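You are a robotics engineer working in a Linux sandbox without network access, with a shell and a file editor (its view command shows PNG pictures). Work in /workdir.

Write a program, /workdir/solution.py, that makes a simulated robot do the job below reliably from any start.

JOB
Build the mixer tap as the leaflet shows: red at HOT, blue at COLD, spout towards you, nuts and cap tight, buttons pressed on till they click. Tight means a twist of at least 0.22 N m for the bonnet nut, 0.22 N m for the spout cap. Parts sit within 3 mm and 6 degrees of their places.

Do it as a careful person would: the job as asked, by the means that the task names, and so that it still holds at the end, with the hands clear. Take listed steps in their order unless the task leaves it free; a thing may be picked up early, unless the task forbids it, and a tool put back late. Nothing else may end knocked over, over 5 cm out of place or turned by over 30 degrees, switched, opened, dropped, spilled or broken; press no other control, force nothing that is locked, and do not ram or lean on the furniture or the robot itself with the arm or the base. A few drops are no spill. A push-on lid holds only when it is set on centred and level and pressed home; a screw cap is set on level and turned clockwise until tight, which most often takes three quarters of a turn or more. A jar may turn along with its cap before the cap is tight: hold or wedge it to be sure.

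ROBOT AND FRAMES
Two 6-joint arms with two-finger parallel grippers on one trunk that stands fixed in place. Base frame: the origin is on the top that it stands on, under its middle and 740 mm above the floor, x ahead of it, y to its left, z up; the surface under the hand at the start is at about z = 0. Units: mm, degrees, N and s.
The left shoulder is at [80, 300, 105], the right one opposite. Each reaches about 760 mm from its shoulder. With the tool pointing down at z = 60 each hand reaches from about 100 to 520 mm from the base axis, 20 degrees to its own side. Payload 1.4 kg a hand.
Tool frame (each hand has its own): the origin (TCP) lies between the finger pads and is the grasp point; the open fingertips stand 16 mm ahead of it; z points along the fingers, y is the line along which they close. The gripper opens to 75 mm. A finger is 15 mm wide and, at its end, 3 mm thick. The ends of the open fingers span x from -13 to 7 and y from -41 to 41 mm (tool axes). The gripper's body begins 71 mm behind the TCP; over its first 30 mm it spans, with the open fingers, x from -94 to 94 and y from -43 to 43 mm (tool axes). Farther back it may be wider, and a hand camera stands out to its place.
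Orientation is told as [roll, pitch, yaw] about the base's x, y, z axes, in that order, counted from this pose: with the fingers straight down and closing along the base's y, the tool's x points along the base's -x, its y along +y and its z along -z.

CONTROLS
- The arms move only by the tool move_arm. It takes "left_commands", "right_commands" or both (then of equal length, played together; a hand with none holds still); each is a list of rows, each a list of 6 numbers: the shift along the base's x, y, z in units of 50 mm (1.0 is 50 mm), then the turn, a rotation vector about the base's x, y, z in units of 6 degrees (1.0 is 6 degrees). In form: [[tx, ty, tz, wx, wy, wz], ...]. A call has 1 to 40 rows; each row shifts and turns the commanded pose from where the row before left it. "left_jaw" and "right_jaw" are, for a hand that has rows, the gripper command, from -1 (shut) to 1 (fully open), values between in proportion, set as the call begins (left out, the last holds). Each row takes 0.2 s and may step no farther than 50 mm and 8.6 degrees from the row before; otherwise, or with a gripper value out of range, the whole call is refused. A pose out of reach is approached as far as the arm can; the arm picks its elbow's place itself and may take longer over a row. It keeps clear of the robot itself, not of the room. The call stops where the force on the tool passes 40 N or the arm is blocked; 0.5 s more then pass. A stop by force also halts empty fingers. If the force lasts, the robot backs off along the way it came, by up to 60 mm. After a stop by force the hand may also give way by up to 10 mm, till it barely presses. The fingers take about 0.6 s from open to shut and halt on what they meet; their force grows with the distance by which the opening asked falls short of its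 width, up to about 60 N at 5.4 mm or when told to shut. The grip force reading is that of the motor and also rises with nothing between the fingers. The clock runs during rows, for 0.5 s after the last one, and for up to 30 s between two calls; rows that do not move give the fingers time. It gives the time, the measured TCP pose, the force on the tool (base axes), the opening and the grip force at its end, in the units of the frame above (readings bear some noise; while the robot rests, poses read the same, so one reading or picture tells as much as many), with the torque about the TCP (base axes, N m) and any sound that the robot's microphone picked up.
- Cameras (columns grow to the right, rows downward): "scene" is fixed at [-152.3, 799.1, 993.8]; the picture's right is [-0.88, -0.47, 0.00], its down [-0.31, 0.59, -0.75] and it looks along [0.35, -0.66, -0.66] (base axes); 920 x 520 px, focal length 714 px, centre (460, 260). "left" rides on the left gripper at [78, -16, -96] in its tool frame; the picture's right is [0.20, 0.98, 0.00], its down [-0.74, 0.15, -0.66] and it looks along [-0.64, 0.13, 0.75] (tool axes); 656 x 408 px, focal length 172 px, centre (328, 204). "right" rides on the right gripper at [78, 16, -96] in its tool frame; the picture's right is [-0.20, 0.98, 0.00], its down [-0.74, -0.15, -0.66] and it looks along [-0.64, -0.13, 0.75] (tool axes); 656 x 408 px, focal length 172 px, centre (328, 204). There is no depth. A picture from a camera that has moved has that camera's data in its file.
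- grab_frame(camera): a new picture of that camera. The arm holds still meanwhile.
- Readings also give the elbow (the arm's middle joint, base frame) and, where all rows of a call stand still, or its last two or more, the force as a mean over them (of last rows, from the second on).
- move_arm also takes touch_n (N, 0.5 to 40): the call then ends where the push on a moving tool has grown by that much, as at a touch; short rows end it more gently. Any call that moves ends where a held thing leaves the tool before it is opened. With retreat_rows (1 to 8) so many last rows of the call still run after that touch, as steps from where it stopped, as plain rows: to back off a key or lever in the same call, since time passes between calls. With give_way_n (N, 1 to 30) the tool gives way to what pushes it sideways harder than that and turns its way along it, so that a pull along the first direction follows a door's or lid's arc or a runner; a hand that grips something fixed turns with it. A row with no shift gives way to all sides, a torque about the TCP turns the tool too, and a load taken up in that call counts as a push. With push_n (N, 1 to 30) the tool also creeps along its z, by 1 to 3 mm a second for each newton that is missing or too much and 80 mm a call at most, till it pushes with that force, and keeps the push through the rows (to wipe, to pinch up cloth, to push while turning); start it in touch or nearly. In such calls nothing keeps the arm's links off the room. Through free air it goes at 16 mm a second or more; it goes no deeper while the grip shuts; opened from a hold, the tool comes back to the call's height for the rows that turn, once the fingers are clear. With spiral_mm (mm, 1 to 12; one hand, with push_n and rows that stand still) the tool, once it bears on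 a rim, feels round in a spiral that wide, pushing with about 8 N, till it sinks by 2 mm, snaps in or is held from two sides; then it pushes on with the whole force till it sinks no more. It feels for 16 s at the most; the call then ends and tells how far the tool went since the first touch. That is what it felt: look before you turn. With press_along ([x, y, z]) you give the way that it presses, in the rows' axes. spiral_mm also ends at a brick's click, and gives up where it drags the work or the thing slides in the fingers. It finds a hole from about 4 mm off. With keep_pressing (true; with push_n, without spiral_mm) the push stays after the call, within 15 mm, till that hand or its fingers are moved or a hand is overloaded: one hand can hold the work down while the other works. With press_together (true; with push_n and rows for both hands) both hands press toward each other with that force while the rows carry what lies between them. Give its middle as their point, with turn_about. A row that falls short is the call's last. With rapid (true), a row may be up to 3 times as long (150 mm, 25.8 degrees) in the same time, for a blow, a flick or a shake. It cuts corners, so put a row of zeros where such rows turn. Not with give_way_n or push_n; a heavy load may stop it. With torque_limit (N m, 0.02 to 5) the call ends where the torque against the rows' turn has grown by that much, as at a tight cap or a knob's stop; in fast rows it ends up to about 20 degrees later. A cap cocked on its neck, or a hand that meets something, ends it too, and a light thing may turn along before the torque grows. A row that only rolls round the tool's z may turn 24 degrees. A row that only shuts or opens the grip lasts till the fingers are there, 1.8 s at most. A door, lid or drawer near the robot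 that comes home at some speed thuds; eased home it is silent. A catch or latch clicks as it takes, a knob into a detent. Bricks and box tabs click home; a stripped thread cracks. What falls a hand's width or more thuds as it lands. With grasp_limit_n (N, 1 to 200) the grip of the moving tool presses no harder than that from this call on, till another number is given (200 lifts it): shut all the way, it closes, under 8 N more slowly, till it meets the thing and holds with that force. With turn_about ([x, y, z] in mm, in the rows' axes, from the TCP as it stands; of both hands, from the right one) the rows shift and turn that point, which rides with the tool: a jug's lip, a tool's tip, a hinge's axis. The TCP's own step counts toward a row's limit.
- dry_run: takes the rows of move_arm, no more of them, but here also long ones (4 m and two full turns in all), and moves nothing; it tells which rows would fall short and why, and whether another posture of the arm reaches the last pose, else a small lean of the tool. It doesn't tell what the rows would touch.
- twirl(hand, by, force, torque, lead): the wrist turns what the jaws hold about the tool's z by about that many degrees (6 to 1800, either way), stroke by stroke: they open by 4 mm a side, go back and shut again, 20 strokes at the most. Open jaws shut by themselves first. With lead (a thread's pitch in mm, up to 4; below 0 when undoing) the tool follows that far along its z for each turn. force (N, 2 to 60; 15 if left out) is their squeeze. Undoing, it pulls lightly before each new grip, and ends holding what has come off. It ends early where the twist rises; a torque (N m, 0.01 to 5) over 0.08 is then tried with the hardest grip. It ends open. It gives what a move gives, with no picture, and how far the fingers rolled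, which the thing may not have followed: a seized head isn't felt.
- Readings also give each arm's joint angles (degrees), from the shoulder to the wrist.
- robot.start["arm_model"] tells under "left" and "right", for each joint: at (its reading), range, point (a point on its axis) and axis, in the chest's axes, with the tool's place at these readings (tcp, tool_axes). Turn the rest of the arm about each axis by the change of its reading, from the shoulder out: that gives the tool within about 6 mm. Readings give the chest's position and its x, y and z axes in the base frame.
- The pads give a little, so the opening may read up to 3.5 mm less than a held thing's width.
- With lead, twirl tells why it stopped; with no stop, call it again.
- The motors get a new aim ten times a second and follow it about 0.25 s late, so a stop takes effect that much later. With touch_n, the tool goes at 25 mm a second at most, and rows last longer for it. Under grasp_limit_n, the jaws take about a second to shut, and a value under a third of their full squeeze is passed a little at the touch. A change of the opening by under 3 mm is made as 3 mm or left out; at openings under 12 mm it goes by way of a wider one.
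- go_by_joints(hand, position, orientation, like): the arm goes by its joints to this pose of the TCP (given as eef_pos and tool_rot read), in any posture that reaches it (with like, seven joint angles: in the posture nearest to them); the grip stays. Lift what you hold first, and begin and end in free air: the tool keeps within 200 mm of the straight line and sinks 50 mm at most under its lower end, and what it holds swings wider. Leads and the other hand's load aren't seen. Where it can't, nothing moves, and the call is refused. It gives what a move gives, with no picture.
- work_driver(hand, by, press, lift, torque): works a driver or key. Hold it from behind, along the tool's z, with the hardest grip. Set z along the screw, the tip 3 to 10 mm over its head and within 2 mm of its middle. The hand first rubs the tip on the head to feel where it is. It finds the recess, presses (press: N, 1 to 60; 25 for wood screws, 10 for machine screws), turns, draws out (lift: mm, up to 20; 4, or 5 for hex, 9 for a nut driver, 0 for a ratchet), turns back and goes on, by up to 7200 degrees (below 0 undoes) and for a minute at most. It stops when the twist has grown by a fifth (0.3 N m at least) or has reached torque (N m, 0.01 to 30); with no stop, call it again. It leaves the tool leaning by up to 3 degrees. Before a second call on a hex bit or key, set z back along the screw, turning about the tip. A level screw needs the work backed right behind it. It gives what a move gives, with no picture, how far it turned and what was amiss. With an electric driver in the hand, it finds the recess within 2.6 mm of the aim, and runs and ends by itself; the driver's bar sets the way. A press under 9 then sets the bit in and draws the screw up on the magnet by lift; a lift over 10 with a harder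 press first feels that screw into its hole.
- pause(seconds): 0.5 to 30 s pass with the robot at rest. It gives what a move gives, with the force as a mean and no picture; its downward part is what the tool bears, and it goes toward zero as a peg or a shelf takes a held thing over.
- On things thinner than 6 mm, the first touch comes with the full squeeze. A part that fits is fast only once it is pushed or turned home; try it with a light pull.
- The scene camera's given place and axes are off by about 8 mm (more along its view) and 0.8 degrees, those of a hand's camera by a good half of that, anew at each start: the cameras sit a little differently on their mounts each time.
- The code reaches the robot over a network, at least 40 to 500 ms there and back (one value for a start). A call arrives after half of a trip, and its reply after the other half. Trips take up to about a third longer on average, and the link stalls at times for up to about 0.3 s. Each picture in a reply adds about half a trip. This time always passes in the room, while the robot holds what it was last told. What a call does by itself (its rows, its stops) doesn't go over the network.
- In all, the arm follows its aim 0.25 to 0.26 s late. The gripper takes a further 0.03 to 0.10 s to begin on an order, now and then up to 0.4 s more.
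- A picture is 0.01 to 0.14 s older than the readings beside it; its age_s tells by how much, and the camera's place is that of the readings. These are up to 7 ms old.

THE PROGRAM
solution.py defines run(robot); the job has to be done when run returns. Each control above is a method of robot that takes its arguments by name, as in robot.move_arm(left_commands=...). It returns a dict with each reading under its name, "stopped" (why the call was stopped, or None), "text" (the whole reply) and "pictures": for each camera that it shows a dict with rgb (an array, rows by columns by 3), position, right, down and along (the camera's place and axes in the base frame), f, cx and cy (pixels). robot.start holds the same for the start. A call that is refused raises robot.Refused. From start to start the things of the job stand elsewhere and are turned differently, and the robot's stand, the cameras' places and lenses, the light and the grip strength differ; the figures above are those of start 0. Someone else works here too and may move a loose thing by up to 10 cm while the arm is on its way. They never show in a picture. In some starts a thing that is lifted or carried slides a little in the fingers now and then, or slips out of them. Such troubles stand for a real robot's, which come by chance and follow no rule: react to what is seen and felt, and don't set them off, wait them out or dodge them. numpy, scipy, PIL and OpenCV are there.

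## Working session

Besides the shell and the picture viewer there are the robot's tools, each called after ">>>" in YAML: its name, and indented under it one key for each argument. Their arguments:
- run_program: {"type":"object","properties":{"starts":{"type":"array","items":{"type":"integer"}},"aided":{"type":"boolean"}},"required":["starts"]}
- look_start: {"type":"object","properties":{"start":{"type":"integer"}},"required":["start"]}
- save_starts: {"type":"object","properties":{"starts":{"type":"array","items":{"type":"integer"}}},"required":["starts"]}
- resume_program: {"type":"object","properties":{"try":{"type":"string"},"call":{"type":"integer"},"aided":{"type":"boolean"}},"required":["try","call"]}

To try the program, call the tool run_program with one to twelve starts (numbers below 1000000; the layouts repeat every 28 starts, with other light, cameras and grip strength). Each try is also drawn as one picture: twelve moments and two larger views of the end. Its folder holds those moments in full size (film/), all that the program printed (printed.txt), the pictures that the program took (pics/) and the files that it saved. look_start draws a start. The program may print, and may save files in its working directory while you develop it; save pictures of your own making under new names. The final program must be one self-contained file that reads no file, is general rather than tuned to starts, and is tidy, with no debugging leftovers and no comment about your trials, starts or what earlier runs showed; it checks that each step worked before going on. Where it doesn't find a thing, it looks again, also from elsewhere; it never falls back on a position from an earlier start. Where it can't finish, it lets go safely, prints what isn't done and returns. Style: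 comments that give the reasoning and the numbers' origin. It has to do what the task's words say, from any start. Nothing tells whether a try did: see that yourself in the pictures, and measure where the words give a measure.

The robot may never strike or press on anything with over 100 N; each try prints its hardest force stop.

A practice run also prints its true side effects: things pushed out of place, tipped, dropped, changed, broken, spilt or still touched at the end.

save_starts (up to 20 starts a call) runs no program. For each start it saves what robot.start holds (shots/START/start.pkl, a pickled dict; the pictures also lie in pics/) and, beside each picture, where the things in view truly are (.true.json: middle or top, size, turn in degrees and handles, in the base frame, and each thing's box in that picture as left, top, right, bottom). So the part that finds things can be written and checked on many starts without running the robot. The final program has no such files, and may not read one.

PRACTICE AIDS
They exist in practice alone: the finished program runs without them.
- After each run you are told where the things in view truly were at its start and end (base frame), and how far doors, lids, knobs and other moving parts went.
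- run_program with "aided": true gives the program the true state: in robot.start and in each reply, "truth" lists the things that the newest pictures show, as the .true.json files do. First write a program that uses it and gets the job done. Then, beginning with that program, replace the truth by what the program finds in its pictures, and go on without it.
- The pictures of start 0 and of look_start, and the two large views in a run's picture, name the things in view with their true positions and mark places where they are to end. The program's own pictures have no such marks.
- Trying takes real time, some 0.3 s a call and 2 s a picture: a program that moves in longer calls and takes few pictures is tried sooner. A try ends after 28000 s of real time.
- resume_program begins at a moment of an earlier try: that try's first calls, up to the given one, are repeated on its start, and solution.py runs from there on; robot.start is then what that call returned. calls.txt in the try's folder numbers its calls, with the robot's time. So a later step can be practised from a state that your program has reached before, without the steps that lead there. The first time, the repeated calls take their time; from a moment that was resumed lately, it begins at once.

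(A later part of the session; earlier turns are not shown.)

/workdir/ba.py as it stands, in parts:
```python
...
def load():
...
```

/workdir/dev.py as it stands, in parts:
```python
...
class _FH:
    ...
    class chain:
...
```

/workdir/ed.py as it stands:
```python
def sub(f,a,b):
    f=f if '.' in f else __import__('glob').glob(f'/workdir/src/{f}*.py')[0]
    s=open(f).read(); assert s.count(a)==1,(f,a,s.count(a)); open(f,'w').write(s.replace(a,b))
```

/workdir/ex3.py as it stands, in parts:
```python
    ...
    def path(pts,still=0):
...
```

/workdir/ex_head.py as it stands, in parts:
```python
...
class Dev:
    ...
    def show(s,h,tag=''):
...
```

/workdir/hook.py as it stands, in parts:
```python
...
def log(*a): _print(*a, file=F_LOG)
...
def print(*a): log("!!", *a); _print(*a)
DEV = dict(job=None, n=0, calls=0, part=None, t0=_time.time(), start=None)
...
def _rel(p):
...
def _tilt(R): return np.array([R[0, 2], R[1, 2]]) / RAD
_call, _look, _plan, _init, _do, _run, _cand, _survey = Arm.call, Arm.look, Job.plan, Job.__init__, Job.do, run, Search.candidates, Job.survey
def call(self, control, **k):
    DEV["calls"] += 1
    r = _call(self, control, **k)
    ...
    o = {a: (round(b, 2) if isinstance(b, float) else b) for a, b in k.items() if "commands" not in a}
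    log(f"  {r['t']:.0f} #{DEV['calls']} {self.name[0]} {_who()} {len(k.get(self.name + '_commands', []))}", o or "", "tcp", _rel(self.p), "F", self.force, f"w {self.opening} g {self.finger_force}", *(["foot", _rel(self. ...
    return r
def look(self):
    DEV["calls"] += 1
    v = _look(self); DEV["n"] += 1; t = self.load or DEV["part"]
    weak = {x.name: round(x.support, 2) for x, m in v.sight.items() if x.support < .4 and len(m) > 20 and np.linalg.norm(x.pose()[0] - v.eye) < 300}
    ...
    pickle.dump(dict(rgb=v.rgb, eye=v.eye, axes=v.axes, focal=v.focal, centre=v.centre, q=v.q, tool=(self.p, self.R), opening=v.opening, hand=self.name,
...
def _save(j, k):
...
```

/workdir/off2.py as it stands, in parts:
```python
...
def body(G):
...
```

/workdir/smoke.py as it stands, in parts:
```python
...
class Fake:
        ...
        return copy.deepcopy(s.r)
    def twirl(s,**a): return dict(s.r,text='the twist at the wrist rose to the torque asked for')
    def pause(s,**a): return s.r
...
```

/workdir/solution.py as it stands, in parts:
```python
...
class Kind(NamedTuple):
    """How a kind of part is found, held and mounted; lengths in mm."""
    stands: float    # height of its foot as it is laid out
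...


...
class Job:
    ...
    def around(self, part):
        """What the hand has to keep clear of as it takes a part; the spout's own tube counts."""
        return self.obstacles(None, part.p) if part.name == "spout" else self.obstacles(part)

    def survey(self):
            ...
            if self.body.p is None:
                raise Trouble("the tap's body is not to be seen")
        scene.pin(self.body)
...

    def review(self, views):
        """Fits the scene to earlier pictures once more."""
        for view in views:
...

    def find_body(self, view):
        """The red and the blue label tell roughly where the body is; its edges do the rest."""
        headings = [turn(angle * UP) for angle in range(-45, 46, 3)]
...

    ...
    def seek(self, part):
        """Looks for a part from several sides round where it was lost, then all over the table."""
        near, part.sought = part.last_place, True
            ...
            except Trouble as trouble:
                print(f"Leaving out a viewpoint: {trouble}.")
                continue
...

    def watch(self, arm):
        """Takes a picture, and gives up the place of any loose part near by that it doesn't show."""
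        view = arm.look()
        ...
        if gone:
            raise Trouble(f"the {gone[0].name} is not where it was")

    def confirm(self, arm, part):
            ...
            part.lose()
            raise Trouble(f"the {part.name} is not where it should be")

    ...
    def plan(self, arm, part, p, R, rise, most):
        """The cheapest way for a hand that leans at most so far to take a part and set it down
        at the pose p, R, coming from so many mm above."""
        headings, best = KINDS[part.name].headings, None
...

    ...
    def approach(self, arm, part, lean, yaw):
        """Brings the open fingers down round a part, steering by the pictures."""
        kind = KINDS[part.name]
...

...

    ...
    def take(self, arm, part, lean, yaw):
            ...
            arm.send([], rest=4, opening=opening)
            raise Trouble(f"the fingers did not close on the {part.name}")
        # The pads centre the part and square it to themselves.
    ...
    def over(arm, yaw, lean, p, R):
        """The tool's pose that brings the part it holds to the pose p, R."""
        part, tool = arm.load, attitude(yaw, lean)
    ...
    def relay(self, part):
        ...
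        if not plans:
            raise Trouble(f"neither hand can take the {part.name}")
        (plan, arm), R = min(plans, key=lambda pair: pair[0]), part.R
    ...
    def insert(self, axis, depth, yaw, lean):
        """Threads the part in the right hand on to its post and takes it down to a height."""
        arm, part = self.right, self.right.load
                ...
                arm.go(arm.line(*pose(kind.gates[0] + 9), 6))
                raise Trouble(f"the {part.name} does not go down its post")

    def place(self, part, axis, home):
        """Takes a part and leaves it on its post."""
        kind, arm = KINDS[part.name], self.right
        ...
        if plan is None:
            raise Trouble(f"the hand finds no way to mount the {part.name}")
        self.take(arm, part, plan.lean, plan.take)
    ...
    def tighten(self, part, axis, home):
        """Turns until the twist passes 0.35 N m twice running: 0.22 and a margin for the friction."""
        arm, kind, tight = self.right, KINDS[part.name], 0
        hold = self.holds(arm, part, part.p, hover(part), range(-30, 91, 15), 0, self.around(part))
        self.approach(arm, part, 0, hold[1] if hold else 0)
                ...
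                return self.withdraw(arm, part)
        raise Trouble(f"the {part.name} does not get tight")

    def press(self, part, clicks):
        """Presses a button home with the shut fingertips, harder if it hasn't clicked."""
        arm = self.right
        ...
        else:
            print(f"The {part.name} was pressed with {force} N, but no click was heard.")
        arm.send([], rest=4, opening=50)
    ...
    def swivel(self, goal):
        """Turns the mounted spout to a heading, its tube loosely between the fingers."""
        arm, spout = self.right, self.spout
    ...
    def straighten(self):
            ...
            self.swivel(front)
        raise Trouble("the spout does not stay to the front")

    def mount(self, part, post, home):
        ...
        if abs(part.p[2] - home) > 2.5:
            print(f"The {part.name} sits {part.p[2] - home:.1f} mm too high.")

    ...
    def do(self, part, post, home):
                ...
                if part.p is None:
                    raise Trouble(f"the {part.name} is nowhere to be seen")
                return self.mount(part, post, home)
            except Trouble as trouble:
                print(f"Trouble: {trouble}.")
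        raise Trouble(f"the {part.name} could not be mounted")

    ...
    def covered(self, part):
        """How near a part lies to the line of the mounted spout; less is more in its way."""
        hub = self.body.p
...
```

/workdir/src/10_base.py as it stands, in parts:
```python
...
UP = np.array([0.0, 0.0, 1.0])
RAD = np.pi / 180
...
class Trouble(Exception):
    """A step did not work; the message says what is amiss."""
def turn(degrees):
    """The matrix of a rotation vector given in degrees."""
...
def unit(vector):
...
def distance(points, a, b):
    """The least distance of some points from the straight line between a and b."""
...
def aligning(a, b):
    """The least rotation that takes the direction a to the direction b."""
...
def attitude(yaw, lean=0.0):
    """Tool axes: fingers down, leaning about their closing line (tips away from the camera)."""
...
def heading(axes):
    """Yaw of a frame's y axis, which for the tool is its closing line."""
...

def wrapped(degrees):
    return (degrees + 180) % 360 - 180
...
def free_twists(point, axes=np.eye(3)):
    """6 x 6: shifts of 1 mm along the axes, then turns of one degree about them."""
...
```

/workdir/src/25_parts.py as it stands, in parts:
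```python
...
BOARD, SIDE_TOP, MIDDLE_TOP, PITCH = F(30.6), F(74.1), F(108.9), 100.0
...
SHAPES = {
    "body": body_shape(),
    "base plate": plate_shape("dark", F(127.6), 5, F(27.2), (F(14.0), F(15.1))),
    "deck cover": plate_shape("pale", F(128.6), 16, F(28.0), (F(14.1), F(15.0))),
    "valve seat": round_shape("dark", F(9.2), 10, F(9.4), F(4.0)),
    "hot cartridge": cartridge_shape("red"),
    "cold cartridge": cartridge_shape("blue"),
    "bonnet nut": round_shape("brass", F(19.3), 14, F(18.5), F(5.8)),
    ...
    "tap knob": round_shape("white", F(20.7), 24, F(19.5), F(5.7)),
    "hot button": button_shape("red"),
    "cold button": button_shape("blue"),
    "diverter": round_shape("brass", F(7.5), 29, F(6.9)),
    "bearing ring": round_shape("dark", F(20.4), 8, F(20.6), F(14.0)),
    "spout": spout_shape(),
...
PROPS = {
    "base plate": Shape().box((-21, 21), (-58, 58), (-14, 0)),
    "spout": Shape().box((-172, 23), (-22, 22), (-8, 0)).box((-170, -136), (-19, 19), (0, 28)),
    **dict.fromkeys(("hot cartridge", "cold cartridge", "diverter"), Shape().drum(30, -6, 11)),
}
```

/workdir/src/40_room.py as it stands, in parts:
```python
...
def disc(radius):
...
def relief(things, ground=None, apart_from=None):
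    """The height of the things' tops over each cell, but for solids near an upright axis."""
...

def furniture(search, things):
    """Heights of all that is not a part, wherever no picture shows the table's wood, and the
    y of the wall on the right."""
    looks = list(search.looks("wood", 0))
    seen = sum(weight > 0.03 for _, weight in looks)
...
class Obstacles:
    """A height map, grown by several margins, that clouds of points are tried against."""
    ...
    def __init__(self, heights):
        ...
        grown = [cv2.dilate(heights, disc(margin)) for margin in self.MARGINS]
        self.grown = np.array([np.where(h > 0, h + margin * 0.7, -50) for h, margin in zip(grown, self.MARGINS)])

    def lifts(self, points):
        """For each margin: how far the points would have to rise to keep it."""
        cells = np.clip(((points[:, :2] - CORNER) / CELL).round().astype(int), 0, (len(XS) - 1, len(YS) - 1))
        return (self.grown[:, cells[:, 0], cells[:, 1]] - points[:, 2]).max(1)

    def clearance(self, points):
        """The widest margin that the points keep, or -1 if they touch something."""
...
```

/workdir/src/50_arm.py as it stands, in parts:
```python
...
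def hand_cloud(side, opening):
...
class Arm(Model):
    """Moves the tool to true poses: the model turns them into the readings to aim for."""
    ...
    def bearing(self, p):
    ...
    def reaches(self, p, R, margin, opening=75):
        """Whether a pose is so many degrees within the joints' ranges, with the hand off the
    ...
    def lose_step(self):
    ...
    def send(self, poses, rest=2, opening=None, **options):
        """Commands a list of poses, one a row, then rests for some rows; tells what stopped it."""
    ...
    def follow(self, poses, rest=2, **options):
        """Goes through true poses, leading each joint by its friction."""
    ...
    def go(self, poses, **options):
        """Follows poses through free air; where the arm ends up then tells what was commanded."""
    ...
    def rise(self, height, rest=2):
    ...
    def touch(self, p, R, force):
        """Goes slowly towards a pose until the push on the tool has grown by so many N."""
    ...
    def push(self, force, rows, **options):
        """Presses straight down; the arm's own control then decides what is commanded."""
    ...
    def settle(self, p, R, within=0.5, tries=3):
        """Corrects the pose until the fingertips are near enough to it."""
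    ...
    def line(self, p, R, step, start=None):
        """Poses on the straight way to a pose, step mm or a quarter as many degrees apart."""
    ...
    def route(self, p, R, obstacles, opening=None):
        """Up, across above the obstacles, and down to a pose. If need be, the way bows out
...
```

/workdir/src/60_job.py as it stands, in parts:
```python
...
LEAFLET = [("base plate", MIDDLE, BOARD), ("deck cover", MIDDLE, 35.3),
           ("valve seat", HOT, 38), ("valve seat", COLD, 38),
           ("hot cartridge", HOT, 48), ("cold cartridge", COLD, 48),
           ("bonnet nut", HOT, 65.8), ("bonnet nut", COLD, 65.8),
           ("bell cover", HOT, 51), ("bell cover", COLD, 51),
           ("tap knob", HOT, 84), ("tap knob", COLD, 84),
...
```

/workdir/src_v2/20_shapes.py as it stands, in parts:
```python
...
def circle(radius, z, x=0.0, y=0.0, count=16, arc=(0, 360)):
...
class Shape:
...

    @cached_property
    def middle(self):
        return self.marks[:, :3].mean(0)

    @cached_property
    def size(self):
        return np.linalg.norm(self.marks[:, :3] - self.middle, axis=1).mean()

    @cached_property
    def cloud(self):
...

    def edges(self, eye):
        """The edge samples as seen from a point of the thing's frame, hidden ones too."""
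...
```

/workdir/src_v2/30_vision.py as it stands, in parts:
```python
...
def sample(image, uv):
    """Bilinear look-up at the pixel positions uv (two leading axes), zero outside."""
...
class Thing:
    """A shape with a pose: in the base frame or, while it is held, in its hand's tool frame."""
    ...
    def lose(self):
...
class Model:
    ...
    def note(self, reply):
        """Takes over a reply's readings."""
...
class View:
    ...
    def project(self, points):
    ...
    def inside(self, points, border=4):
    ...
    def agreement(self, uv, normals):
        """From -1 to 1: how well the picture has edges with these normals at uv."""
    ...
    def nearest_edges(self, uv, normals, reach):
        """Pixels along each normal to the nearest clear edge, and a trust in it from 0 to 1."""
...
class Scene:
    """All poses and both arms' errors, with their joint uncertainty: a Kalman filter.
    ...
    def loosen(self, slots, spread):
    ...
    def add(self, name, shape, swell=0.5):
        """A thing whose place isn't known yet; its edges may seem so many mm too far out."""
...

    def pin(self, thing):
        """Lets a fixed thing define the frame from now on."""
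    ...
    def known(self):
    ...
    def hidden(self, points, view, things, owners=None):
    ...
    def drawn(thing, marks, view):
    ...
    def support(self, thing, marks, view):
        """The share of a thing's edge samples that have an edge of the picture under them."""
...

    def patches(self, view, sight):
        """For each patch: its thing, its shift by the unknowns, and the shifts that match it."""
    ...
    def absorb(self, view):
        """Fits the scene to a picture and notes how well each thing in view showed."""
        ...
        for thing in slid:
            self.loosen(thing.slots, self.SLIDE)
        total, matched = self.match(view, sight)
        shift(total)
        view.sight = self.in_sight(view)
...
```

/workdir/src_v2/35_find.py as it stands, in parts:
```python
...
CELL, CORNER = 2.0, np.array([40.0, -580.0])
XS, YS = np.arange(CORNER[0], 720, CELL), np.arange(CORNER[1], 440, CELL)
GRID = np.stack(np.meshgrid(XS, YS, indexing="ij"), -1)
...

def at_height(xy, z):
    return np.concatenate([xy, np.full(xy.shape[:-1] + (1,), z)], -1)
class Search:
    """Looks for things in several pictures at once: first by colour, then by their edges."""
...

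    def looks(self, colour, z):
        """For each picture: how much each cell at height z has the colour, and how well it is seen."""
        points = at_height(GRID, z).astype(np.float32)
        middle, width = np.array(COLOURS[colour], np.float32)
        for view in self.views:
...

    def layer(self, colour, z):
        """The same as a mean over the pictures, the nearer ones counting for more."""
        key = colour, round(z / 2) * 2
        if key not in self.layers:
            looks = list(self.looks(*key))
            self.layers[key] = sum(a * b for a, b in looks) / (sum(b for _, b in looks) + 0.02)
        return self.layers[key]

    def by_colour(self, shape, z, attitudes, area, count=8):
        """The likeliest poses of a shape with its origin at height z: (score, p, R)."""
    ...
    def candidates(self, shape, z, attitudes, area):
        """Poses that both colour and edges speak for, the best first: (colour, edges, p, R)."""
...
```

View /workdir/v/a.png

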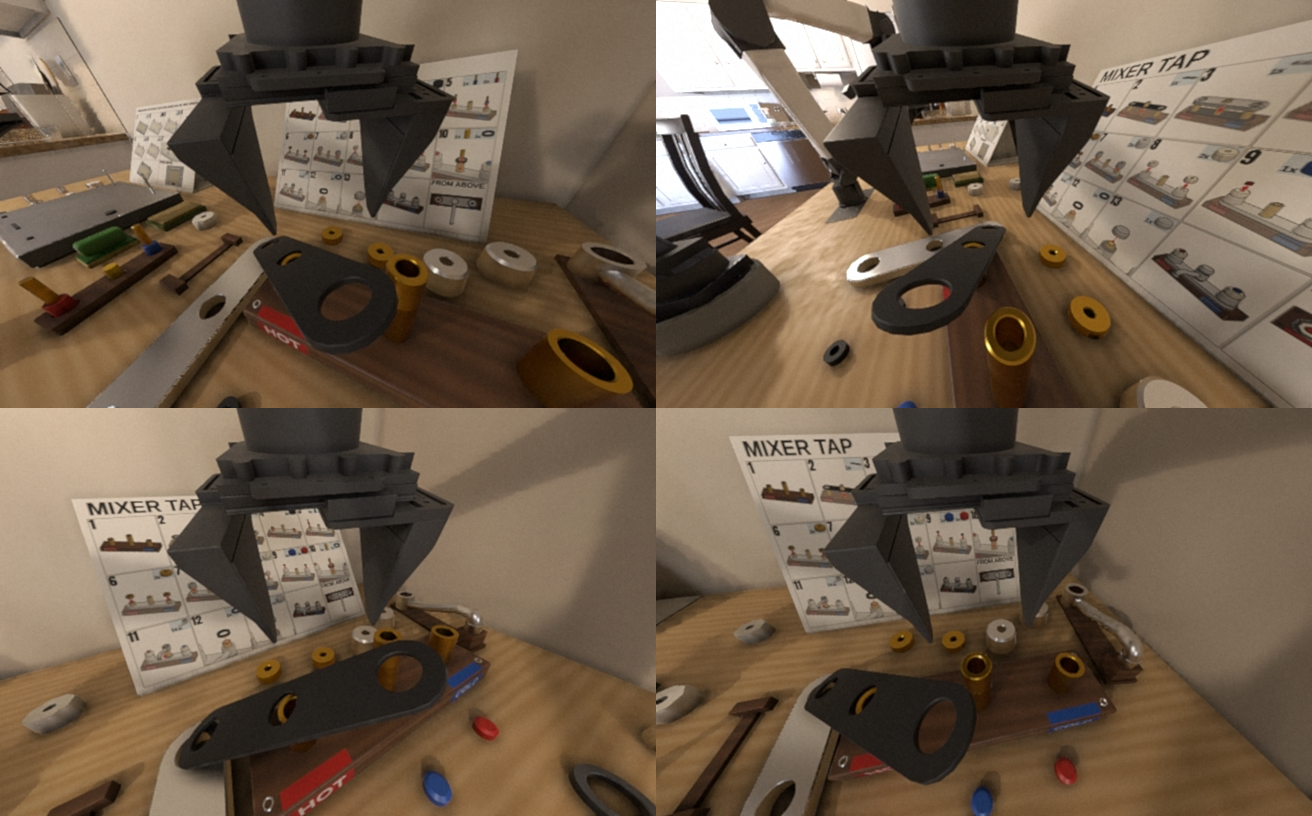

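```bash
cd /workdir
python3 - <<'E'
import pickle,glob,numpy as np
np.set_printoptions(suppress=True,precision=1,linewidth=220)
from st import *
H=np.array([h for _,_,h in LEAFLET]); rows=[]
for f in sorted(glob.glob('runs/014_start*/state18.pkl')):
    s=pickle.load(open(f,'rb')); T=s['things'][3:]
    z=np.array([t['p'][2] if t['p'] is not None else np.nan for t in T])
    for a,b in ((15,17),):
        z[[a,b]]=sorted(z[[a,b]])
    print(f[14:16],(z-H)[:18])
E
grep -h "!!" runs/014_start*/log.txt | cut -c1-90 | sort | uniq -c | sort -rn | head -30
```

```text
32 [-0.3 -0.5  0.   0.  -0.8 -0.9  0.2  0.2  0.2 -0.4  0.8  0.7  0.2  0.   0.9 -0.3  1.7  1.1]
33 [-0.6 -0.4  0.   0.  -0.7 -0.9  0.2  0.1 -0.3  0.4  0.5  0.1  0.5  0.2 -0.7 -0.2  0.5  1.9]
36 [-0.1 -0.5  0.   0.  -0.7 -0.8  0.2  0.2  0.   0.2  0.4  0.3  0.1  0.2 -0.6  0.6  0.2  1.3]
37 [ 0.7 -1.   0.   0.  -0.7 -1.1 -0.1 -0.   0.3  0.1  0.5  0.3  0.   0.1 -0.5  0.3  0.5  1.2]
38 [ 0.2 -0.3  0.   0.  -0.7 -1.   0.2  0.1  0.2  0.3  0.4  0.9  0.3  0.2 -0.5  0.2  1.6  1.2]
39 [ 0.1 -0.4  0.   0.  -0.9 -0.1 -0.1  0.2 -0.   0.2  0.6  0.6  0.1  0.3 -0.6  0.7  0.5  1.2]
41 [ 0.4 -0.4  0.   0.  -0.6 -0.8  0.  -0.2  0.2  0.4  0.5  0.2  0.1  0.3 -0.8 -0.1  0.3  1.2]
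43 [-0.7 -0.3  0.   0.  -0.6 -1.   0.3  0.1  0.3  0.   0.4  0.4  0.2  0.2 -0.4 -0.   0.1  1.4]
44 [-0.5 -0.2  0.   0.  -1.  -0.6 -0.   0.3  0.1  0.3  0.2  0.5  0.2 -0.  -1.   0.7  0.3  1.4]
      8 !! Trouble: the left hand was stopped on its way (out of reach).
      8 !! Trouble: neither hand can take the spout cap.
      7 !! Trouble: the right hand cannot reach [367. 112.  51.].
      7 !! Trouble: the base plate is nowhere to be seen.
      3 !! Trouble: the right hand finds no way to [ 142. -386.   43.].
      2 !! Trouble: the right hand finds no way to [ 143. -384.   44.].
      2 !! Trouble: the bonnet nut is not where it was.
      2 !! Trouble: the bonnet nut does not get tight.
      1 !! Trouble: the tap knob slipped out of the fingers.
      1 !! Trouble: the right hand was stopped on its way (stopped in row 3 (right hand): the forc
      1 !! Trouble: the right hand was stopped on its way (stopped in row 2 (right hand): the forc
      1 !! Trouble: the right hand was stopped on its way (stopped in row 18 (right hand): the arm
      1 !! Trouble: the right hand was stopped on its way (out of reach).
      1 !! Trouble: the right hand finds no way to [ 141. -386.   43.].
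      1 !! Trouble: the right hand cannot reach [366. 123.  31.].
      1 !! Trouble: the diverter does not go down its post.
      1 !! Trouble: the bell cover slipped out of the fingers.
      1 !! Trouble: the bell cover is not where it was.
      1 !! Trouble: the base plate slipped out of the fingers.
```

```bash
cd /workdir && cat > src/60_job.py <<'E'


# ---------------------------------------------------------------------------- the job

class Kind(NamedTuple):
    """How a kind of part is found, held and mounted; lengths in mm."""
    stands: float    # height of its foot as it is laid out
    width: float     # between the fingers
    tips: float      # height of the fingertips over its foot: low to hold it, high to let it in
    lean: int        # degrees that the hand may lean and still push it home without tilting it
    gates: tuple     # heights of its foot at which it meets a post or a stem
    lowest: float = 0        # and at which the fingers can take it no farther
    headings: tuple = ROUND  # to try in the search


STEM_TOP = 113
KINDS = {  # in the order of the search: large and plain things first
    "base plate": Kind(14, 55, -3, 25, (MIDDLE_TOP, SIDE_TOP), 34.5, LONG),
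    "deck cover": Kind(0, 58, 4, 25, (MIDDLE_TOP, SIDE_TOP), 0, LONG),
    "spout": Kind(8, 41, 4, 30, (MIDDLE_TOP,), 0, POINTED),
    "bell cover": Kind(0, 51, 8, 25, (STEM_TOP, 80)),
    "tap knob": Kind(0, 43, 5, 20, (STEM_TOP,)),
    "spout cap": Kind(0, 40, 3, 20, (MIDDLE_TOP,), MIDDLE_TOP - 3),
    "bonnet nut": Kind(0, 39, 2.5, 15, (STEM_TOP, STEM_TOP - 10, SIDE_TOP), SIDE_TOP - 3),
    "bearing ring": Kind(0, 41, 1.5, 20, (MIDDLE_TOP,)),
    "hot cartridge": Kind(6, 10, 34, 10, (SIDE_TOP,)),
    "cold cartridge": Kind(6, 10, 34, 10, (SIDE_TOP,)),
    "diverter": Kind(6, 15, 16, 10, (MIDDLE_TOP,), 95),
    "hot button": Kind(0, 20, 2.5, 10, (STEM_TOP,)),
    "cold button": Kind(0, 20, 2.5, 10, (STEM_TOP,)),
    "valve seat": Kind(0, 19, 4.5, 10, (SIDE_TOP,), 70.7),
}
# How much higher than usual the fingers hold these to screw them on. A stroke of twirl ends up
# to 3 mm higher or lower; under a nut there is room, under the cap lies a ring that drags the spout.
SCREWED = {"bonnet nut": -4, "spout cap": 2}

# The leaflet's steps: the part, its post and the height of its foot when it is home.
HOT, MIDDLE, COLD = PITCH, 0.0, -PITCH
LEAFLET = [("base plate", MIDDLE, BOARD), ("deck cover", MIDDLE, 35.2),
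           ("valve seat", HOT, 38), ("valve seat", COLD, 38),
           ("hot cartridge", HOT, 47.5), ("cold cartridge", COLD, 47.5),
           ("bonnet nut", HOT, 65.8), ("bonnet nut", COLD, 65.8),
           ("bell cover", HOT, 51), ("bell cover", COLD, 51),
           ("tap knob", HOT, 84.3), ("tap knob", COLD, 84.3),
           ("hot button", HOT, 108.5), ("cold button", COLD, 108.5),
           ("diverter", MIDDLE, 80), ("bearing ring", MIDDLE, 51), ("spout", MIDDLE, 59.3),
           ("bearing ring", MIDDLE, 91.7), ("spout cap", MIDDLE, 99)]

# Places (x, y, z), yaws and leans from which the hands' cameras cover the table, well above
# the tallest post; the last of each is where that hand waits while the other one works.
ROUNDS = {
    "right": [((330, -200, 155), 0, 5), ((330, -90, 155), 45, 8), ((400, -20, 150), 25, 25),
              ((220, -60, 150), 20, 0), ((190, -220, 150), 10, 0), ((210, -370, 150), -20, 0),
              ((340, -370, 150), -15, 5), ((450, -340, 150), -10, 20), ((430, -190, 155), 10, 20),
              ((230, -300, 160), 0, 3)],
    "left": [((470, 170, 140), -10, 20), ((330, 200, 140), 0, 5), ((300, 60, 140), -50, 10),
             ((200, 190, 140), -10, 0), ((210, 410, 165), 30, 3)],
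}


class Plan(NamedTuple):
    """Angles in degrees, counted from the part's own axes."""
    cost: float
    lean: float
    take: float  # the hand's yaw as it takes the part
    put: float   # and as it sets it down


class Grasp:
    """The hand round a part with the pose p, R: the pads' last 5 mm lie on its axis."""

    def __init__(self, arm, part, p, R, yaw, lean, obstacles, spare=10):
        kind = KINDS[part.name]
        self.yaw, self.opening, self.R = yaw, min(75, kind.width + spare), R @ attitude(yaw, lean)
        height = kind.tips + 5 * np.cos(lean * RAD) + 7 * abs(np.sin(lean * RAD))  # a tip is 14 mm wide
        self.p = p + height * R[:, 2] - 11 * self.R[:, 2]
        self.up = unit(UP - self.R[2, 1] * self.R[:, 1])  # the steepest way out, along the pads
        # The fingertips stay 1 mm above what is under them, as long as 3.5 mm of the part are held.
        cloud = hand_cloud(arm.side, self.opening)
        self.lift = max(0, obstacles.lifts(cloud @ self.R.T + self.p)[0] + 1.6)
        self.p = self.p + min(self.lift, 5) * self.up
        points = cloud @ self.R.T + self.p
        self.room = obstacles.clearance(points)
        self.fits = (self.room >= 0 and self.lift < min(4.7, part.shape.top - kind.tips - 3.2)
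                     and (points[:, 2] + 0.06 * cloud[:, 2]).min() > 0)  # 3 degrees off the table
        self.hover = part.shape.summit(p, R) + 8 - (self.p + 16 * self.R[:, 2])[2]

    def pose(self, up=0.0):
        return self.p + up * self.up, self.R


class Job:
    def __init__(self, robot):
        self.scene = Scene()
        self.right, self.left = (Arm(robot, self.scene, name) for name in ("right", "left"))
        self.body = self.scene.add("body", SHAPES["body"], swell=0)
        self.body.loose = False
        self.parts = [self.scene.add(name, SHAPES[name]) for name, _, _ in LEAFLET]
        self.spout = next(part for part in self.parts if part.name == "spout")
        self.ground = None

    # ------------------------------------------------------------------------ looking round

    def standing(self, but=None):
        return [thing for thing in self.scene.known() if thing.hand is None and thing is not but]

    def obstacles(self, but=None, apart_from=None):
        return Obstacles(relief(self.standing(but), self.ground, apart_from))

    def around(self, part):
        """What the hand has to keep clear of as it takes a part; the spout's own tube counts."""
        return self.obstacles(None if part is self.spout else part, part.p)

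    def survey(self):
        scene, views = self.scene, []
        for arm in (self.right, self.left):
            arm.go(arm.line(np.r_[arm.p[:2] - (15, 0), 150], attitude(0, 8), 30), rest=0)
            for place, yaw, lean in ROUNDS[arm.name]:
                arm.go(arm.line(np.array(place, float), attitude(yaw, lean), 35), rest=3)
                views.append(arm.look())
                if self.body.p is None:
                    self.find_body(views[-1])
            if self.body.p is None:
                raise Trouble("the tap's body is not to be seen")
        scene.pin(self.body)
        for _ in range(2):  # each part that is found places the cameras better for the rest
            self.review(views)
            search = Search(scene, views)
            for name in KINDS:
                for part in self.parts:
                    if part.name == name and part.p is None:
                        self.find(part, search, (KINDS[name].stands,), 0.33)
            scene.props = [Thing("prop", PROPS[part.name], part.p, part.R)
                           for part in self.standing() if part.name in PROPS]
        self.ground, self.right.wall = furniture(search, self.standing() + scene.props)

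    def review(self, views):
        """Fits the scene to earlier pictures once more."""
        for view in views:
            self.scene.absorb(view)
        for arm in (self.right, self.left):
            arm.note(arm.reply)

    def find_body(self, view):
        """The red and the blue label tell roughly where the body is; its edges do the rest."""
        headings = [turn(angle * UP) for angle in range(-45, 46, 3)]
        found = Search(self.scene, [view]).by_colour(self.body.shape, 0, headings, 1.0)
        if found and found[0][0] > 0.6:
            self.scene.put(self.body, *found[0][1:], (25, 25, 0, 0, 0, 6))
            self.scene.absorb(view)

    def find(self, part, search, heights, least):
        """Looks for a part that stands upright at one of these heights, its edges met that well."""
        attitudes = [turn(angle * UP) for angle in KINDS[part.name].headings]
        taken = relief(self.standing(part))
        found = [guess for z in heights for guess in search.candidates(part.shape, z, attitudes, taken < z + 3)]
        found = [guess for guess in found if guess[0] > 0.45 and guess[1] > least]
        if found:
            self.scene.put(part, *max(found, key=lambda guess: guess[0] * guess[1] ** 2)[2:], (2, 2, 0.2, 0, 0, 1))
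        return part.p is not None

    def find_fallen(self, part, search, within):
        """Looks for a part in any pose, within so many mm of where it was lost."""
        score, p, R = search.fallen(part.shape, KINDS[part.name].headings, part.last_place, within,
                                    relief(self.standing(), self.ground))
        if score > 0.45:
            if slant(R) < 10 and p[2] < 4:
                self.scene.put(part, p * (1, 1, 0), upright(R), (2, 2, 0.2, 0, 0, 1))
            else:
                self.scene.put(part, p, R, (1.5, 1.5, 1.5, 4, 4, 4))
        return part.p is not None

    def seek(self, part):
        """Looks for a part from several sides round where it was lost, then all over the table."""
        near, part.sought, views = part.last_place, True, []
        arm = self.right if near[1] < 60 else self.left
        base = arm.chain.points[0] * (1, 1, 0)
        out = (near - base) * (1, 1, 0)
        above = base + np.clip(np.linalg.norm(out) - 20, 170, 400) * unit(out) + 150 * UP
        close = [(arm, above, arm.bearing(near) + yaw, 5) for yaw in (70, 0, -70)]
        far = [(hand, np.array(place, float), yaw, lean) for hand in (self.right, self.left)
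               for place, yaw, lean in ROUNDS[hand.name]]
        for stops, within in ((close, 130), (far, 700)):
            views += filter(None, (self.view_from(*stop) for stop in stops))
            search, heights = Search(self.scene, views), {0, KINDS[part.name].stands}
            if len(views) > 1 and (self.find(part, search, heights, 0.55) or self.find_fallen(part, search, within)
                                   or self.find(part, search, heights, 0.33)):
                return self.review(views)

    def view_from(self, arm, place, yaw, lean):
        """A picture from a place, the hand leaning farther outwards if it must; or None."""
        outwards = turn(arm.bearing(place) * UP)[:, 1]
        for more in (0, 8, 16, 24):
            R = turn(-more * outwards) @ attitude(yaw, lean)
            if arm.reaches(place, R, 1) and self.obstacles().clearance(hand_cloud(arm.side, 75) @ R.T + place) >= 5:
                try:
                    self.travel(arm, place, R, 75)
                    return arm.look()
                except Trouble as trouble:
                    print(f"Leaving out a viewpoint: {trouble}.")
        return None

    def watch(self, arm):
        """Takes a picture, and gives up the place of any loose part near by that it doesn't show."""
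        view = arm.look()
        gone = [thing for thing, marks in view.sight.items()
                if thing.loose and thing.hand is None and thing.support < 0.27
                and len(marks) > 20 and np.linalg.norm(thing.p - view.eye) < 300]
        for thing in gone:
            thing.lose()
        if gone:
            raise Trouble(f"the {gone[0].name} is not where it was")
        return view

    def confirm(self, arm, part):
        view = self.watch(arm)
        if part is self.spout and not part.loose and part in view.sight:
            self.scene.swing(part, view)
        if (part.support or 0) < 0.35:
            part.lose()
            raise Trouble(f"the {part.name} is not where it should be")

    # ------------------------------------------------------------------------ planning

    @staticmethod
    def holds(arm, part, p, R, yaws, lean, obstacles, rise=None):
        """Cost and yaw of the best way for the hand to fit round a part at p, R, coming from above."""
        options = []
        for yaw in yaws:
            tool = R @ attitude(yaw, lean)
            aside = abs(wrapped(heading(tool) - arm.bearing(p)))
            if aside > 112 or tool[2, 2] > -0.45:
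                continue
            grasp = Grasp(arm, part, p, R, yaw, lean, obstacles)
            failures = sum(np.linalg.norm((p - place)[:2]) < 15 and abs(wrapped(heading(tool) - failed)) < 20
                           for place, failed in part.tried)
            if grasp.fits:
                cost = 60 / (grasp.room + 1.5) + aside / 20 + 20 * abs(tool[2, 1]) + 2 * grasp.lift + 5 * failures
                options.append((cost, grasp))
        for cost, grasp in sorted(options, key=lambda option: option[0]):
            if all(arm.reaches(*grasp.pose(up), 3, grasp.opening) for up in (rise or grasp.hover, 0)):
                return cost, grasp.yaw
        return None

    def plan(self, arm, part, p, R, rise, most):
        """The cheapest way for a hand that leans at most so far to take a part and set it down
        at the pose p, R, coming from so many mm above."""
        here, there, best = self.around(part), self.obstacles(part, p), None
        choices = {ROUND: [(YAWS, YAWS)],
                   LONG: [([by], [by + end]) for by in (90, -90) for end in (0, 180)],
                   POINTED: [([by], [by]) for by in range(-40, 41, 10)]}[KINDS[part.name].headings]
        for lean in sorted(range(-most, most + 1, 5), key=abs):
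            if best and best.cost < abs(lean) / 2 + 7:
                break
            for takes, puts in choices:
                take = self.holds(arm, part, part.p, part.R, takes, lean, here)
                put = take and self.holds(arm, part, p, R, puts, lean, there, rise)
                if put and (best is None or take[0] + put[0] + abs(lean) / 2 < best.cost):
                    best = Plan(take[0] + put[0] + abs(lean) / 2, lean, take[1], put[1])
        return best

    def relay_spot(self, part, R):
        """A clear spot on the table between the two arms for a part with the axes R."""
        free = (relief(self.standing(part), self.ground) == 0).astype(np.uint8)
        room = cv2.distanceTransform(free, cv2.DIST_L2, 5) * CELL
        cloud = part.shape.cloud @ R.T
        tightest = np.full_like(room, 35)
        for x, y in cv2.convexHull((cloud[:, :2] / CELL).astype(np.int32))[:, 0].tolist() + [(0, 0)]:
            tightest = np.minimum(tightest, np.roll(room, (-x, -y), (0, 1)))
        merit = tightest - 100 * (tightest < 5) - 0.2 * np.linalg.norm(GRID - (240, 0), axis=2)
        return np.r_[GRID[np.unravel_index(merit.argmax(), merit.shape)], -cloud[:, 2].min()]

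    # ------------------------------------------------------------------------ taking

    def travel(self, arm, p, R, opening=None):
        self.park(self.left if arm is self.right else self.right)
        arm.go(arm.route(p, R, self.obstacles(), opening), opening=opening)

    def park(self, arm):
        place, yaw, lean = ROUNDS[arm.name][-1]
        if np.linalg.norm(arm.p - place) > 25:
            arm.go(arm.route(np.array(place, float), attitude(yaw, lean), self.obstacles()))

    def approach(self, arm, part, lean, yaw):
        """Brings the open fingers down round a part, steering by the pictures."""
        around = self.around(part)

        def grasp():
            return Grasp(arm, part, part.p, part.R, yaw, lean, around, spare)

        for spare in (22, 16, 10):
            if grasp().fits and grasp().room >= 5:
                break
        part.tried.append((part.p, heading(grasp().R)))
        top = grasp().hover
        self.travel(arm, *grasp().pose(top), grasp().opening)
        self.confirm(arm, part)
        arm.settle(*grasp().pose(top), within=spare / 4 - 1, tries=2)
        arm.go(arm.line(*grasp().pose(2.5), 10))
        self.confirm(arm, part)
        arm.settle(*grasp().pose(), within=0.8)

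    def take(self, arm, part, lean, yaw):
        kind = KINDS[part.name]
        self.approach(arm, part, lean, yaw)
        opening = arm.opening
        arm.send([], rest=5, opening=0, grasp_limit_n=200 if part is self.spout else 40)
        if abs(arm.opening + 1.5 - kind.width) > 4:  # the pads give by about 1.5 mm
            arm.send([], rest=4, opening=opening)
            raise Trouble(f"the fingers did not close on the {part.name}")
        # The pads centre the part and square it to themselves.
        p, R = (part.p - arm.p) @ arm.R, arm.R.T @ part.R
        R = aligning(R[:, 2], R[:, 2] * (1, 0, 1)) @ R
        if kind.headings == LONG:
            R = aligning(R[:, 0], np.array([0, np.sign(R[1, 0]), 0])) @ R
        arm.load, arm.gripped, arm.taken_from = part, arm.opening, (part.p, part.R, yaw, lean)
        self.scene.hand_over(part, p * (1, 0, 1), R, arm)
        arm.rise(15, rest=1)
        arm.look()
        part.firm = max(part.support or 0, 0.5)

    @staticmethod
    def over(arm, yaw, lean, p, R):
        """The tool's pose that brings the part it holds to the pose p, R."""
        part, tool = arm.load, R @ attitude(yaw, lean)
        tool = aligning(tool @ part.R[:, 2], R[:, 2]) @ tool
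        if KINDS[part.name].headings != ROUND:
            off = wrapped(heading(R) - heading(tool @ part.R))
            tool = turn(wrapped(2 * off) / 2 * UP) @ tool
        return p - tool @ part.p, tool

    def let_go(self, arm, p, R, spread):
        """Opens the fingers and takes them off the part, which comes to rest at p with the slant of R."""
        part, arm.load = arm.load, None
        held = part.pose()[1]
        self.scene.put(part, p, aligning(held[:, 2], R[:, 2]) @ held, spread)
        arm.send([], rest=4, opening=min(75, KINDS[part.name].width + 10))
        self.withdraw(arm, part)

    @staticmethod
    def withdraw(arm, part):
        arm.rise(max(8, part.shape.summit(part.p, part.R) + 10 - (arm.p + 16 * arm.R[:, 2])[2]))

    def set_down(self, arm, p, R, yaw, lean):
        part = arm.load
        self.travel(arm, *self.over(arm, yaw, lean, p + 12 * UP, R))
        arm.look()
        arm.settle(*self.over(arm, yaw, lean, p + 6 * UP, R), within=1.5, tries=2)
        arm.touch(*self.over(arm, yaw, lean, p - 2 * UP, R), 6)
        spread = (2, 2, 0.2, 0, 0, 1) if slant(R) < 5 else (3, 3, 1, 4, 4, 4)
        self.let_go(arm, np.r_[part.pose()[0][:2], p[2]], R, spread)
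        self.confirm(arm, part)

    def relay(self, part):
        """Moves a part to where the right hand can take it well, and stands it up on the way.

        The hand rights a toppled part by leaning one way as it takes it and the other way as it
        sets it down. That needs the part's top to point at the arm, so it may be laid so first."""
        kind, goals = KINDS[part.name], [(upright(part.R), 40)]
        if slant(part.R) > 30 and kind.headings == ROUND:
            goals = [(upright(part.R), 60), (aligning(UP, np.array([-0.6, -1, 0])), 90)]
        for R, most in goals:
            spot = self.relay_spot(part, R)
            plans = [(self.plan(arm, part, spot, R, 15, most), arm) for arm in (self.left, self.right)]
            plans = [(plan, arm) for plan, arm in plans if plan]
            if plans:
                plan, arm = min(plans, key=lambda pair: pair[0])
                self.take(arm, part, plan.lean, plan.take)
                return self.set_down(arm, spot, R, plan.put, plan.lean)
        raise Trouble(f"neither hand can take the {part.name}")

    # ------------------------------------------------------------------------ mounting

    def insert(self, axis, depth, yaw, lean):
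        """Threads the part in the right hand on to its post and takes it down to a height."""
        arm, part = self.right, self.right.load
        kind, clicks = KINDS[part.name], arm.clicks

        def pose(z):
            return self.over(arm, yaw, lean, axis + z * UP, self.body.R)

        def foot():
            return part.pose()[0] - axis

        def align(z):
            for _ in range(3):
                if np.linalg.norm(foot()[:2]) < 0.5 and foot()[2] < z + 4:
                    break
                arm.settle(*pose(z), within=0.4, tries=2)
                arm.look()

        def arrived(gate, end):
            arm.look()
            return arm.clicks > clicks or foot()[2] < end + min(4, (gate - end) / 2)

        part.tried.append((axis, heading(pose(0)[1])))
        self.travel(arm, *pose(kind.gates[0] + 9))
        arm.look()
        for gate, end in zip(kind.gates, [gate + 4 for gate in kind.gates[1:]] + [depth]):
            # Where something bears the part at the end, aim past it: the arm gives by 3 N a mm.
            beyond = 4 * (end == depth and (depth != kind.lowest or part.name in SCREWED))
            for _ in range(4):
                align(gate + 3)
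                arm.touch(*pose(end - beyond), 10)
                if arrived(gate, end):
                    break
                if part.name != "valve seat" or foot()[2] > gate - 1:
                    arm.push(10, 3, spiral_mm=3)
                    if arrived(gate, end):
                        break
                arm.go(arm.line(*pose(gate + 4), 6))
                arm.look()
            else:
                arm.go(arm.line(*pose(kind.gates[0] + 9), 6))
                raise Trouble(f"the {part.name} does not go down its post")

    def place(self, part, axis, home):
        """Takes a part and leaves it on its post."""
        kind, arm = KINDS[part.name], self.right
        depth = max(home, kind.lowest)
        goal = axis + depth * UP, self.body.R, kind.gates[0] + 9 - depth, kind.lean
        plan = self.plan(arm, part, *goal)
        if not self.spout.loose and self.covered(part) < 90 and (plan is None or plan.cost > 30):
            side = np.sign((part.p - axis) @ self.body.R[:, 1])
            self.swivel(heading(self.body.R) + 45 * side)
            plan = self.plan(arm, part, *goal)
        for _ in range(2):
            if plan is None:
                self.relay(part)
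                plan = self.plan(arm, part, *goal)
        if plan is None:
            raise Trouble(f"the hand finds no way to mount the {part.name}")
        self.take(arm, part, plan.lean, plan.take)
        self.insert(axis, depth, plan.put, plan.lean)
        rests = part.pose()[0][2] if part.name in SCREWED else home
        part.loose = False
        self.let_go(arm, axis + rests * UP, self.body.R, (0.5, 0.5, 1.5, 0.7, 0.7, 1.5 * (kind.headings != ROUND)))
        if part.name != "valve seat":  # that drops out of sight; the cartridge's height will tell
            self.confirm(arm, part)

    def tighten(self, part, axis, home):
        """Turns until the twist passes 0.35 N m twice running: 0.22 and a margin for the friction.

        The hand drifts with each stroke, so it is centred anew before the next."""
        arm, around, tight = self.right, self.around(part), 0
        part.R = np.eye(3)
        hold = self.holds(arm, part, part.p, part.R, range(30, 91, 15), 0, around)
        yaw = hold[1] if hold else 60
        self.approach(arm, part, 0, yaw)
        for _ in range(18):  # the threads take some ten strokes
            grasp = Grasp(arm, part, axis + part.p[2] * UP, np.eye(3), yaw, 0, around, 20)
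            arm.settle(*grasp.pose(SCREWED[part.name]), within=0.8)
            reply = arm.call("twirl", hand=arm.name, by=110, force=25, torque=0.35, lead=2)
            arm.lose_step()
            if arm.opening < grasp.opening - 8:
                arm.send([], rest=4, opening=grasp.opening)
            tight = (tight + 1) * ("torque asked" in reply["text"])
            self.scene.put(part, axis + max(home, part.p[2] - 0.5 * (not tight)) * UP, np.eye(3),
                           (0.5, 0.5, 1, 0.5, 0.5, 0))
            arm.look()
            if tight == 2:
                return self.withdraw(arm, part)
        raise Trouble(f"the {part.name} does not get tight")

    def press(self, part, clicks):
        """Presses a button home with the shut fingertips, harder if it hasn't clicked."""
        arm = self.right
        R = attitude(heading(arm.R), 5)

        def pose(z):
            return part.p + z * UP - 16 * R[:, 2], R

        self.travel(arm, *pose(22))
        arm.send([], rest=5, opening=0, grasp_limit_n=15)
        for force in (20, 30):
            arm.look()
            arm.settle(*pose(15))
            arm.touch(*pose(7), 4)
            arm.push(force, 8)
            arm.go(arm.line(*pose(24), 5))
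            if arm.clicks > clicks:
                break
        else:
            print(f"The {part.name} was pressed with {force} N, but no click was heard.")
        arm.send([], rest=4, opening=50)
        self.confirm(arm, part)

    def over_tube(self, angle, up):
        """The tool's pose over the mounted spout at a heading; at up = 0 the tips are 5 mm under the tube's middle."""
        return self.spout.p + turn(angle * UP) @ (-110, 0, 58 + up), attitude(angle)

    def spout_heading(self):
        self.travel(self.right, *self.over_tube(heading(self.spout.R), 27), 40)
        self.confirm(self.right, self.spout)
        return heading(self.spout.R)

    def swivel(self, goal):
        """Turns the mounted spout to a heading, its tube loosely between the fingers."""
        arm, spout, begin = self.right, self.spout, self.spout_heading()
        arm.settle(*self.over_tube(begin, 27), within=2)
        arm.go(arm.line(*self.over_tube(begin, 0), 8))
        arm.send([], rest=5, opening=19.5)
        arm.go([self.over_tube(angle, 0) for angle in np.linspace(begin, goal, int(abs(goal - begin) / 3) + 3)[1:]])
        arm.settle(*self.over_tube(goal, 0))
        spout.R = turn((goal - begin) * UP) @ spout.R
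        arm.send([], rest=4, opening=40)
        arm.rise(27)
        self.confirm(arm, spout)

    def straighten(self):
        """Makes the spout point to the front, to a third of the 6 degrees allowed; tells if it had to be turned."""
        for turns in range(4):
            if abs(wrapped(self.spout_heading() - heading(self.body.R))) < 2:
                return turns > 0
            self.swivel(heading(self.body.R))
        raise Trouble("the spout does not stay to the front")

    def mount(self, part, post, home):
        axis, clicks = self.body.p + self.body.R @ (0, post, 0), self.right.clicks
        if part.loose and np.linalg.norm(part.p - axis - home * UP) < 2.5 and slant(part.R) < 6:
            part.loose = False  # it was lost from sight, but has found its place
        if part.loose:
            self.place(part, axis, home)
        if "button" in part.name:
            self.press(part, clicks)
        if part.name == "spout cap":
            self.straighten()
        if part.name in SCREWED:
            self.tighten(part, axis, home)
        # The cap may drag the spout round, and the spout the cap.
        if part.name == "spout cap" and self.straighten():
            raise Trouble("the spout had turned with the cap, which has to be tried again")
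        if abs(part.p[2] - home) > 2.5:
            print(f"The {part.name} sits {part.p[2] - home:.1f} mm too high.")

    def recover(self):
        """Empties both hands after a trouble. A part goes back where it was, unless that is a
        tight holder or where it had fallen."""
        for arm in (self.right, self.left):
            if arm.load:
                part, (p, R, yaw, lean) = arm.load, arm.taken_from
                kind = KINDS[part.name]
                if slant(R) > 2 or p[2] > (1 if kind.headings == ROUND else kind.stands + 1):
                    R = upright(part.pose()[1])
                    p = self.relay_spot(part, R)
                    hold = self.holds(arm, part, p, R, YAWS if kind.headings == ROUND else [yaw], lean,
                                      self.obstacles(), 15)
                    yaw = hold[1] if hold else yaw
                self.set_down(arm, p, R, yaw, lean)

    def do(self, part, post, home):
        for _ in range(10):
            try:
                self.recover()
                for other in [part] + self.parts:
                    if other.p is None and (other is part or not other.sought):
                        self.seek(other)
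                    if part.p is None:
                        break
                else:
                    return self.mount(part, post, home)
            except Trouble as trouble:
                print(f"Trouble: {trouble}.")
            if part.p is None and part.sought:
                raise Trouble(f"the {part.name} is nowhere to be seen")
        raise Trouble(f"the {part.name} could not be mounted")

    def finish(self):
        self.park(self.right)

    def covered(self, part):
        """How near a part lies to the line of the mounted spout; less is more in its way."""
        hub = self.body.p
        return np.inf if part.p is None else distance(part.p[None], hub, hub + self.body.R @ (-160, 0, 0))

    def build(self):
        self.survey()
        for step, (name, post, home) in enumerate(LEAFLET):
            # Of two like parts, the one that the spout would cover goes first.
            self.do(min((part for part in self.parts if part.name == name and part.loose), key=self.covered), post, home)
        self.finish()


def run(robot):
    Job(robot).build()
E
python3 - <<'E'
from ed import sub
sub('10','''def wrapped(degrees):''','''def slant(axes):
    """Degrees by which a frame's z axis is off the vertical."""
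    return np.arccos(np.clip(axes[2, 2], -1, 1)) / RAD


def upright(axes):
    return aligning(axes[:, 2], UP) @ axes


def wrapped(degrees):''')
sub('20','''    def edges(self, eye):''','''    @cached_property
    def top(self):
        return self.cloud[:, 2].max()

    def summit(self, p, R):
        """The height that it reaches round its own axis when it has the pose p, R."""
        return p[2] + (self.cloud[np.linalg.norm(self.cloud[:, :2], axis=1) < 35] @ R[2]).max()

    def edges(self, eye):''')
sub('30','''    def pin(self, thing):''','''    def hand_over(self, thing, p, R, hand):
        """Gives a thing to a hand, at a pose in its tool frame."""
        self.put(thing, p, R, (1, 0.4, 0.6, 0.5, 1.5, 0.7), hand)
        self.doubt_size(thing)
        thing.firm = 0

    def doubt_size(self, thing):
        """Before another background its edges seem to lie otherwise; that is not to pass for depth."""
        self.cov[thing.swell_slot, thing.swell_slot] += (0.4 / thing.shape.size) ** 2

    def pin(self, thing):''')
sub('30','''            self.loosen(thing.slots, self.SLIDE)
''','''            self.loosen(thing.slots, self.SLIDE)
            self.doubt_size(thing)
''')
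sub('30','''    def patches(self, view, sight):''','''    def swing(self, thing, view):
        """Turns a thing that swivels about its own axis to where its edges are met best."""
        marks = view.sight[thing]

        def fit(R):
            uv, normals = view.normals(marks[:, :3] @ R.T + thing.p, marks[:, 3:6] @ R.T)
            return view.agreement(uv[None], normals[None]).mean()

        thing.R = max((turn(angle * UP) @ thing.R for angle in np.arange(-25, 25, 0.4)), key=fit)
        thing.support = self.support(thing, marks, view)

    def patches(self, view, sight):''')
sub('40','''np.where(h > 0, h + margin * 0.7, -50)''','''h + margin * 0.7 * (h > 0)''')
sub('35','''def at_height(xy, z):''','''# The headings to try for a thing that is round, that has two like ends, or neither.
ROUND, LONG, POINTED = (0,), tuple(range(0, 180, 4)), tuple(range(0, 360, 4))
YAWS = range(0, 360, 5)


def slants(*rings):
    """Rotations that tip a thing over by so many degrees, each towards so many sides."""
    return [turn(tip * side) for tip, count in rings for side in circle(1, 0, count=count)]


def at_height(xy, z):''')
sub('35','''    def looks(self, colour, z):
        """For each picture: how much each cell at height z has the colour, and how well it is seen."""
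        points = at_height(GRID, z).astype(np.float32)
''','''    def looks(self, colour, points):
        """For each picture: how much some points have the colour, and how well they are seen."""
        points = points.astype(np.float32)
''')
sub('35','''    def layer(self, colour, z):
        """The same as a mean over the pictures, the nearer ones counting for more."""
        key = colour, round(z / 2) * 2
        if key not in self.layers:
            looks = list(self.looks(*key))
            self.layers[key] = sum(a * b for a, b in looks) / (sum(b for _, b in looks) + 0.02)
        return self.layers[key]
''','''    def share(self, colour, points):
        """The same as a mean over the pictures, the nearer ones counting for more."""
        looks = list(self.looks(colour, points))
        return sum(a * b for a, b in looks) / (sum(b for _, b in looks) + 0.02)

    def layer(self, colour, z):
        key = colour, round(z / 2) * 2
        if key not in self.layers:
            self.layers[key] = self.share(colour, at_height(GRID, key[1]))
        return self.layers[key]
''')
sub('40','''search.looks("wood", 0)''','''search.looks("wood", at_height(GRID, 0))''')
open('src/35_find.py','a').write('''
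    def fallen(self, shape, headings, near, within, heights):
        """The best pose for a shape that may lie anyhow on a relief: (share of edges met, p, R)."""
        tips = [(0, 1), (20, 6), (40, 12), (65, 16), (90, 24)] if headings == ROUND else [(0, 1), (12, 8), (25, 12)]
        attitudes = [tip @ turn(angle * UP) for tip in slants(*tips) for angle in headings[::2]]
        guesses = self.in_space(shape, attitudes, near, within, heights)
        found = [(colour, *self.refine(shape, p, R)) for colour, p, R in guesses]
        found = [guess for guess in found if -4 < gap(shape, *guess[2:], 0 * heights) and gap(shape, *guess[2:], heights) < 5]
        return max(found, key=lambda guess: guess[0] ** 0.3 * guess[1], default=(0, 0, None, None))[1:]

    def in_space(self, shape, attitudes, near, within, heights):
        """As by_colour, but at all heights up to the relief: (score, p, R)."""
        step = np.clip(shape.size / 4, 2.5, 5)
        # A round thing has its colours all the way down.
        levels = (1, 0.65, 0.3) if shape.size < 40 else (1,)
        skin = [(colour, point * (1, 1, level) - shape.middle, weight / len(levels))
                for colour, point, weight in shape.skin for level in levels]
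        pad = int(max(np.linalg.norm(point) for _, point, _ in skin) / step) + 2
        low = np.r_[np.maximum(near[:2] - within, (80, -480)), 0]
        high = np.r_[np.minimum(near[:2] + within, (580, 400)), 135]
        ranges = [a + step * np.arange(-pad, (b - a) // step + pad) for a, b in zip(low, high)]
        cells = np.stack(np.meshgrid(*ranges, indexing="ij"), -1)
        taken = relief([thing for thing in self.scene.known() if thing.hand is None])
        free = cells[..., 2] > under(taken, cells[:, :, :1]) - 2
        space = {colour: np.array([self.share(colour, slab) for slab in cells]) * free
                 for colour in {colour for colour, _, _ in skin}}
        inner = (slice(pad, -pad),) * 3
        cells, found = cells[inner], []
        borne = under(cv2.dilate(heights, disc(min(shape.size, 60))), cells[:, :, :1])
        for R in attitudes:
            score = np.zeros(cells.shape[:3], np.float32)
            for colour, point, weight in skin:
                first = pad + (R @ point / step).round().astype(int)
                score += np.float32(weight) * space[colour][tuple(map(slice, first, first + score.shape))]
            drop = -((shape.cloud - shape.middle) @ R[2]).min()
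            score *= (cells[..., 2] > drop - step) & (cells[..., 2] < borne + drop + step)
            for _ in range(3):
                cell = np.unravel_index(score.argmax(), score.shape)
                found.append((score[cell], cells[cell], R))
                score[tuple(slice(max(0, k - 5), k + 6) for k in cell)] = 0
        kept = []
        for score, middle, R in sorted(found, key=lambda guess: -guess[0]):
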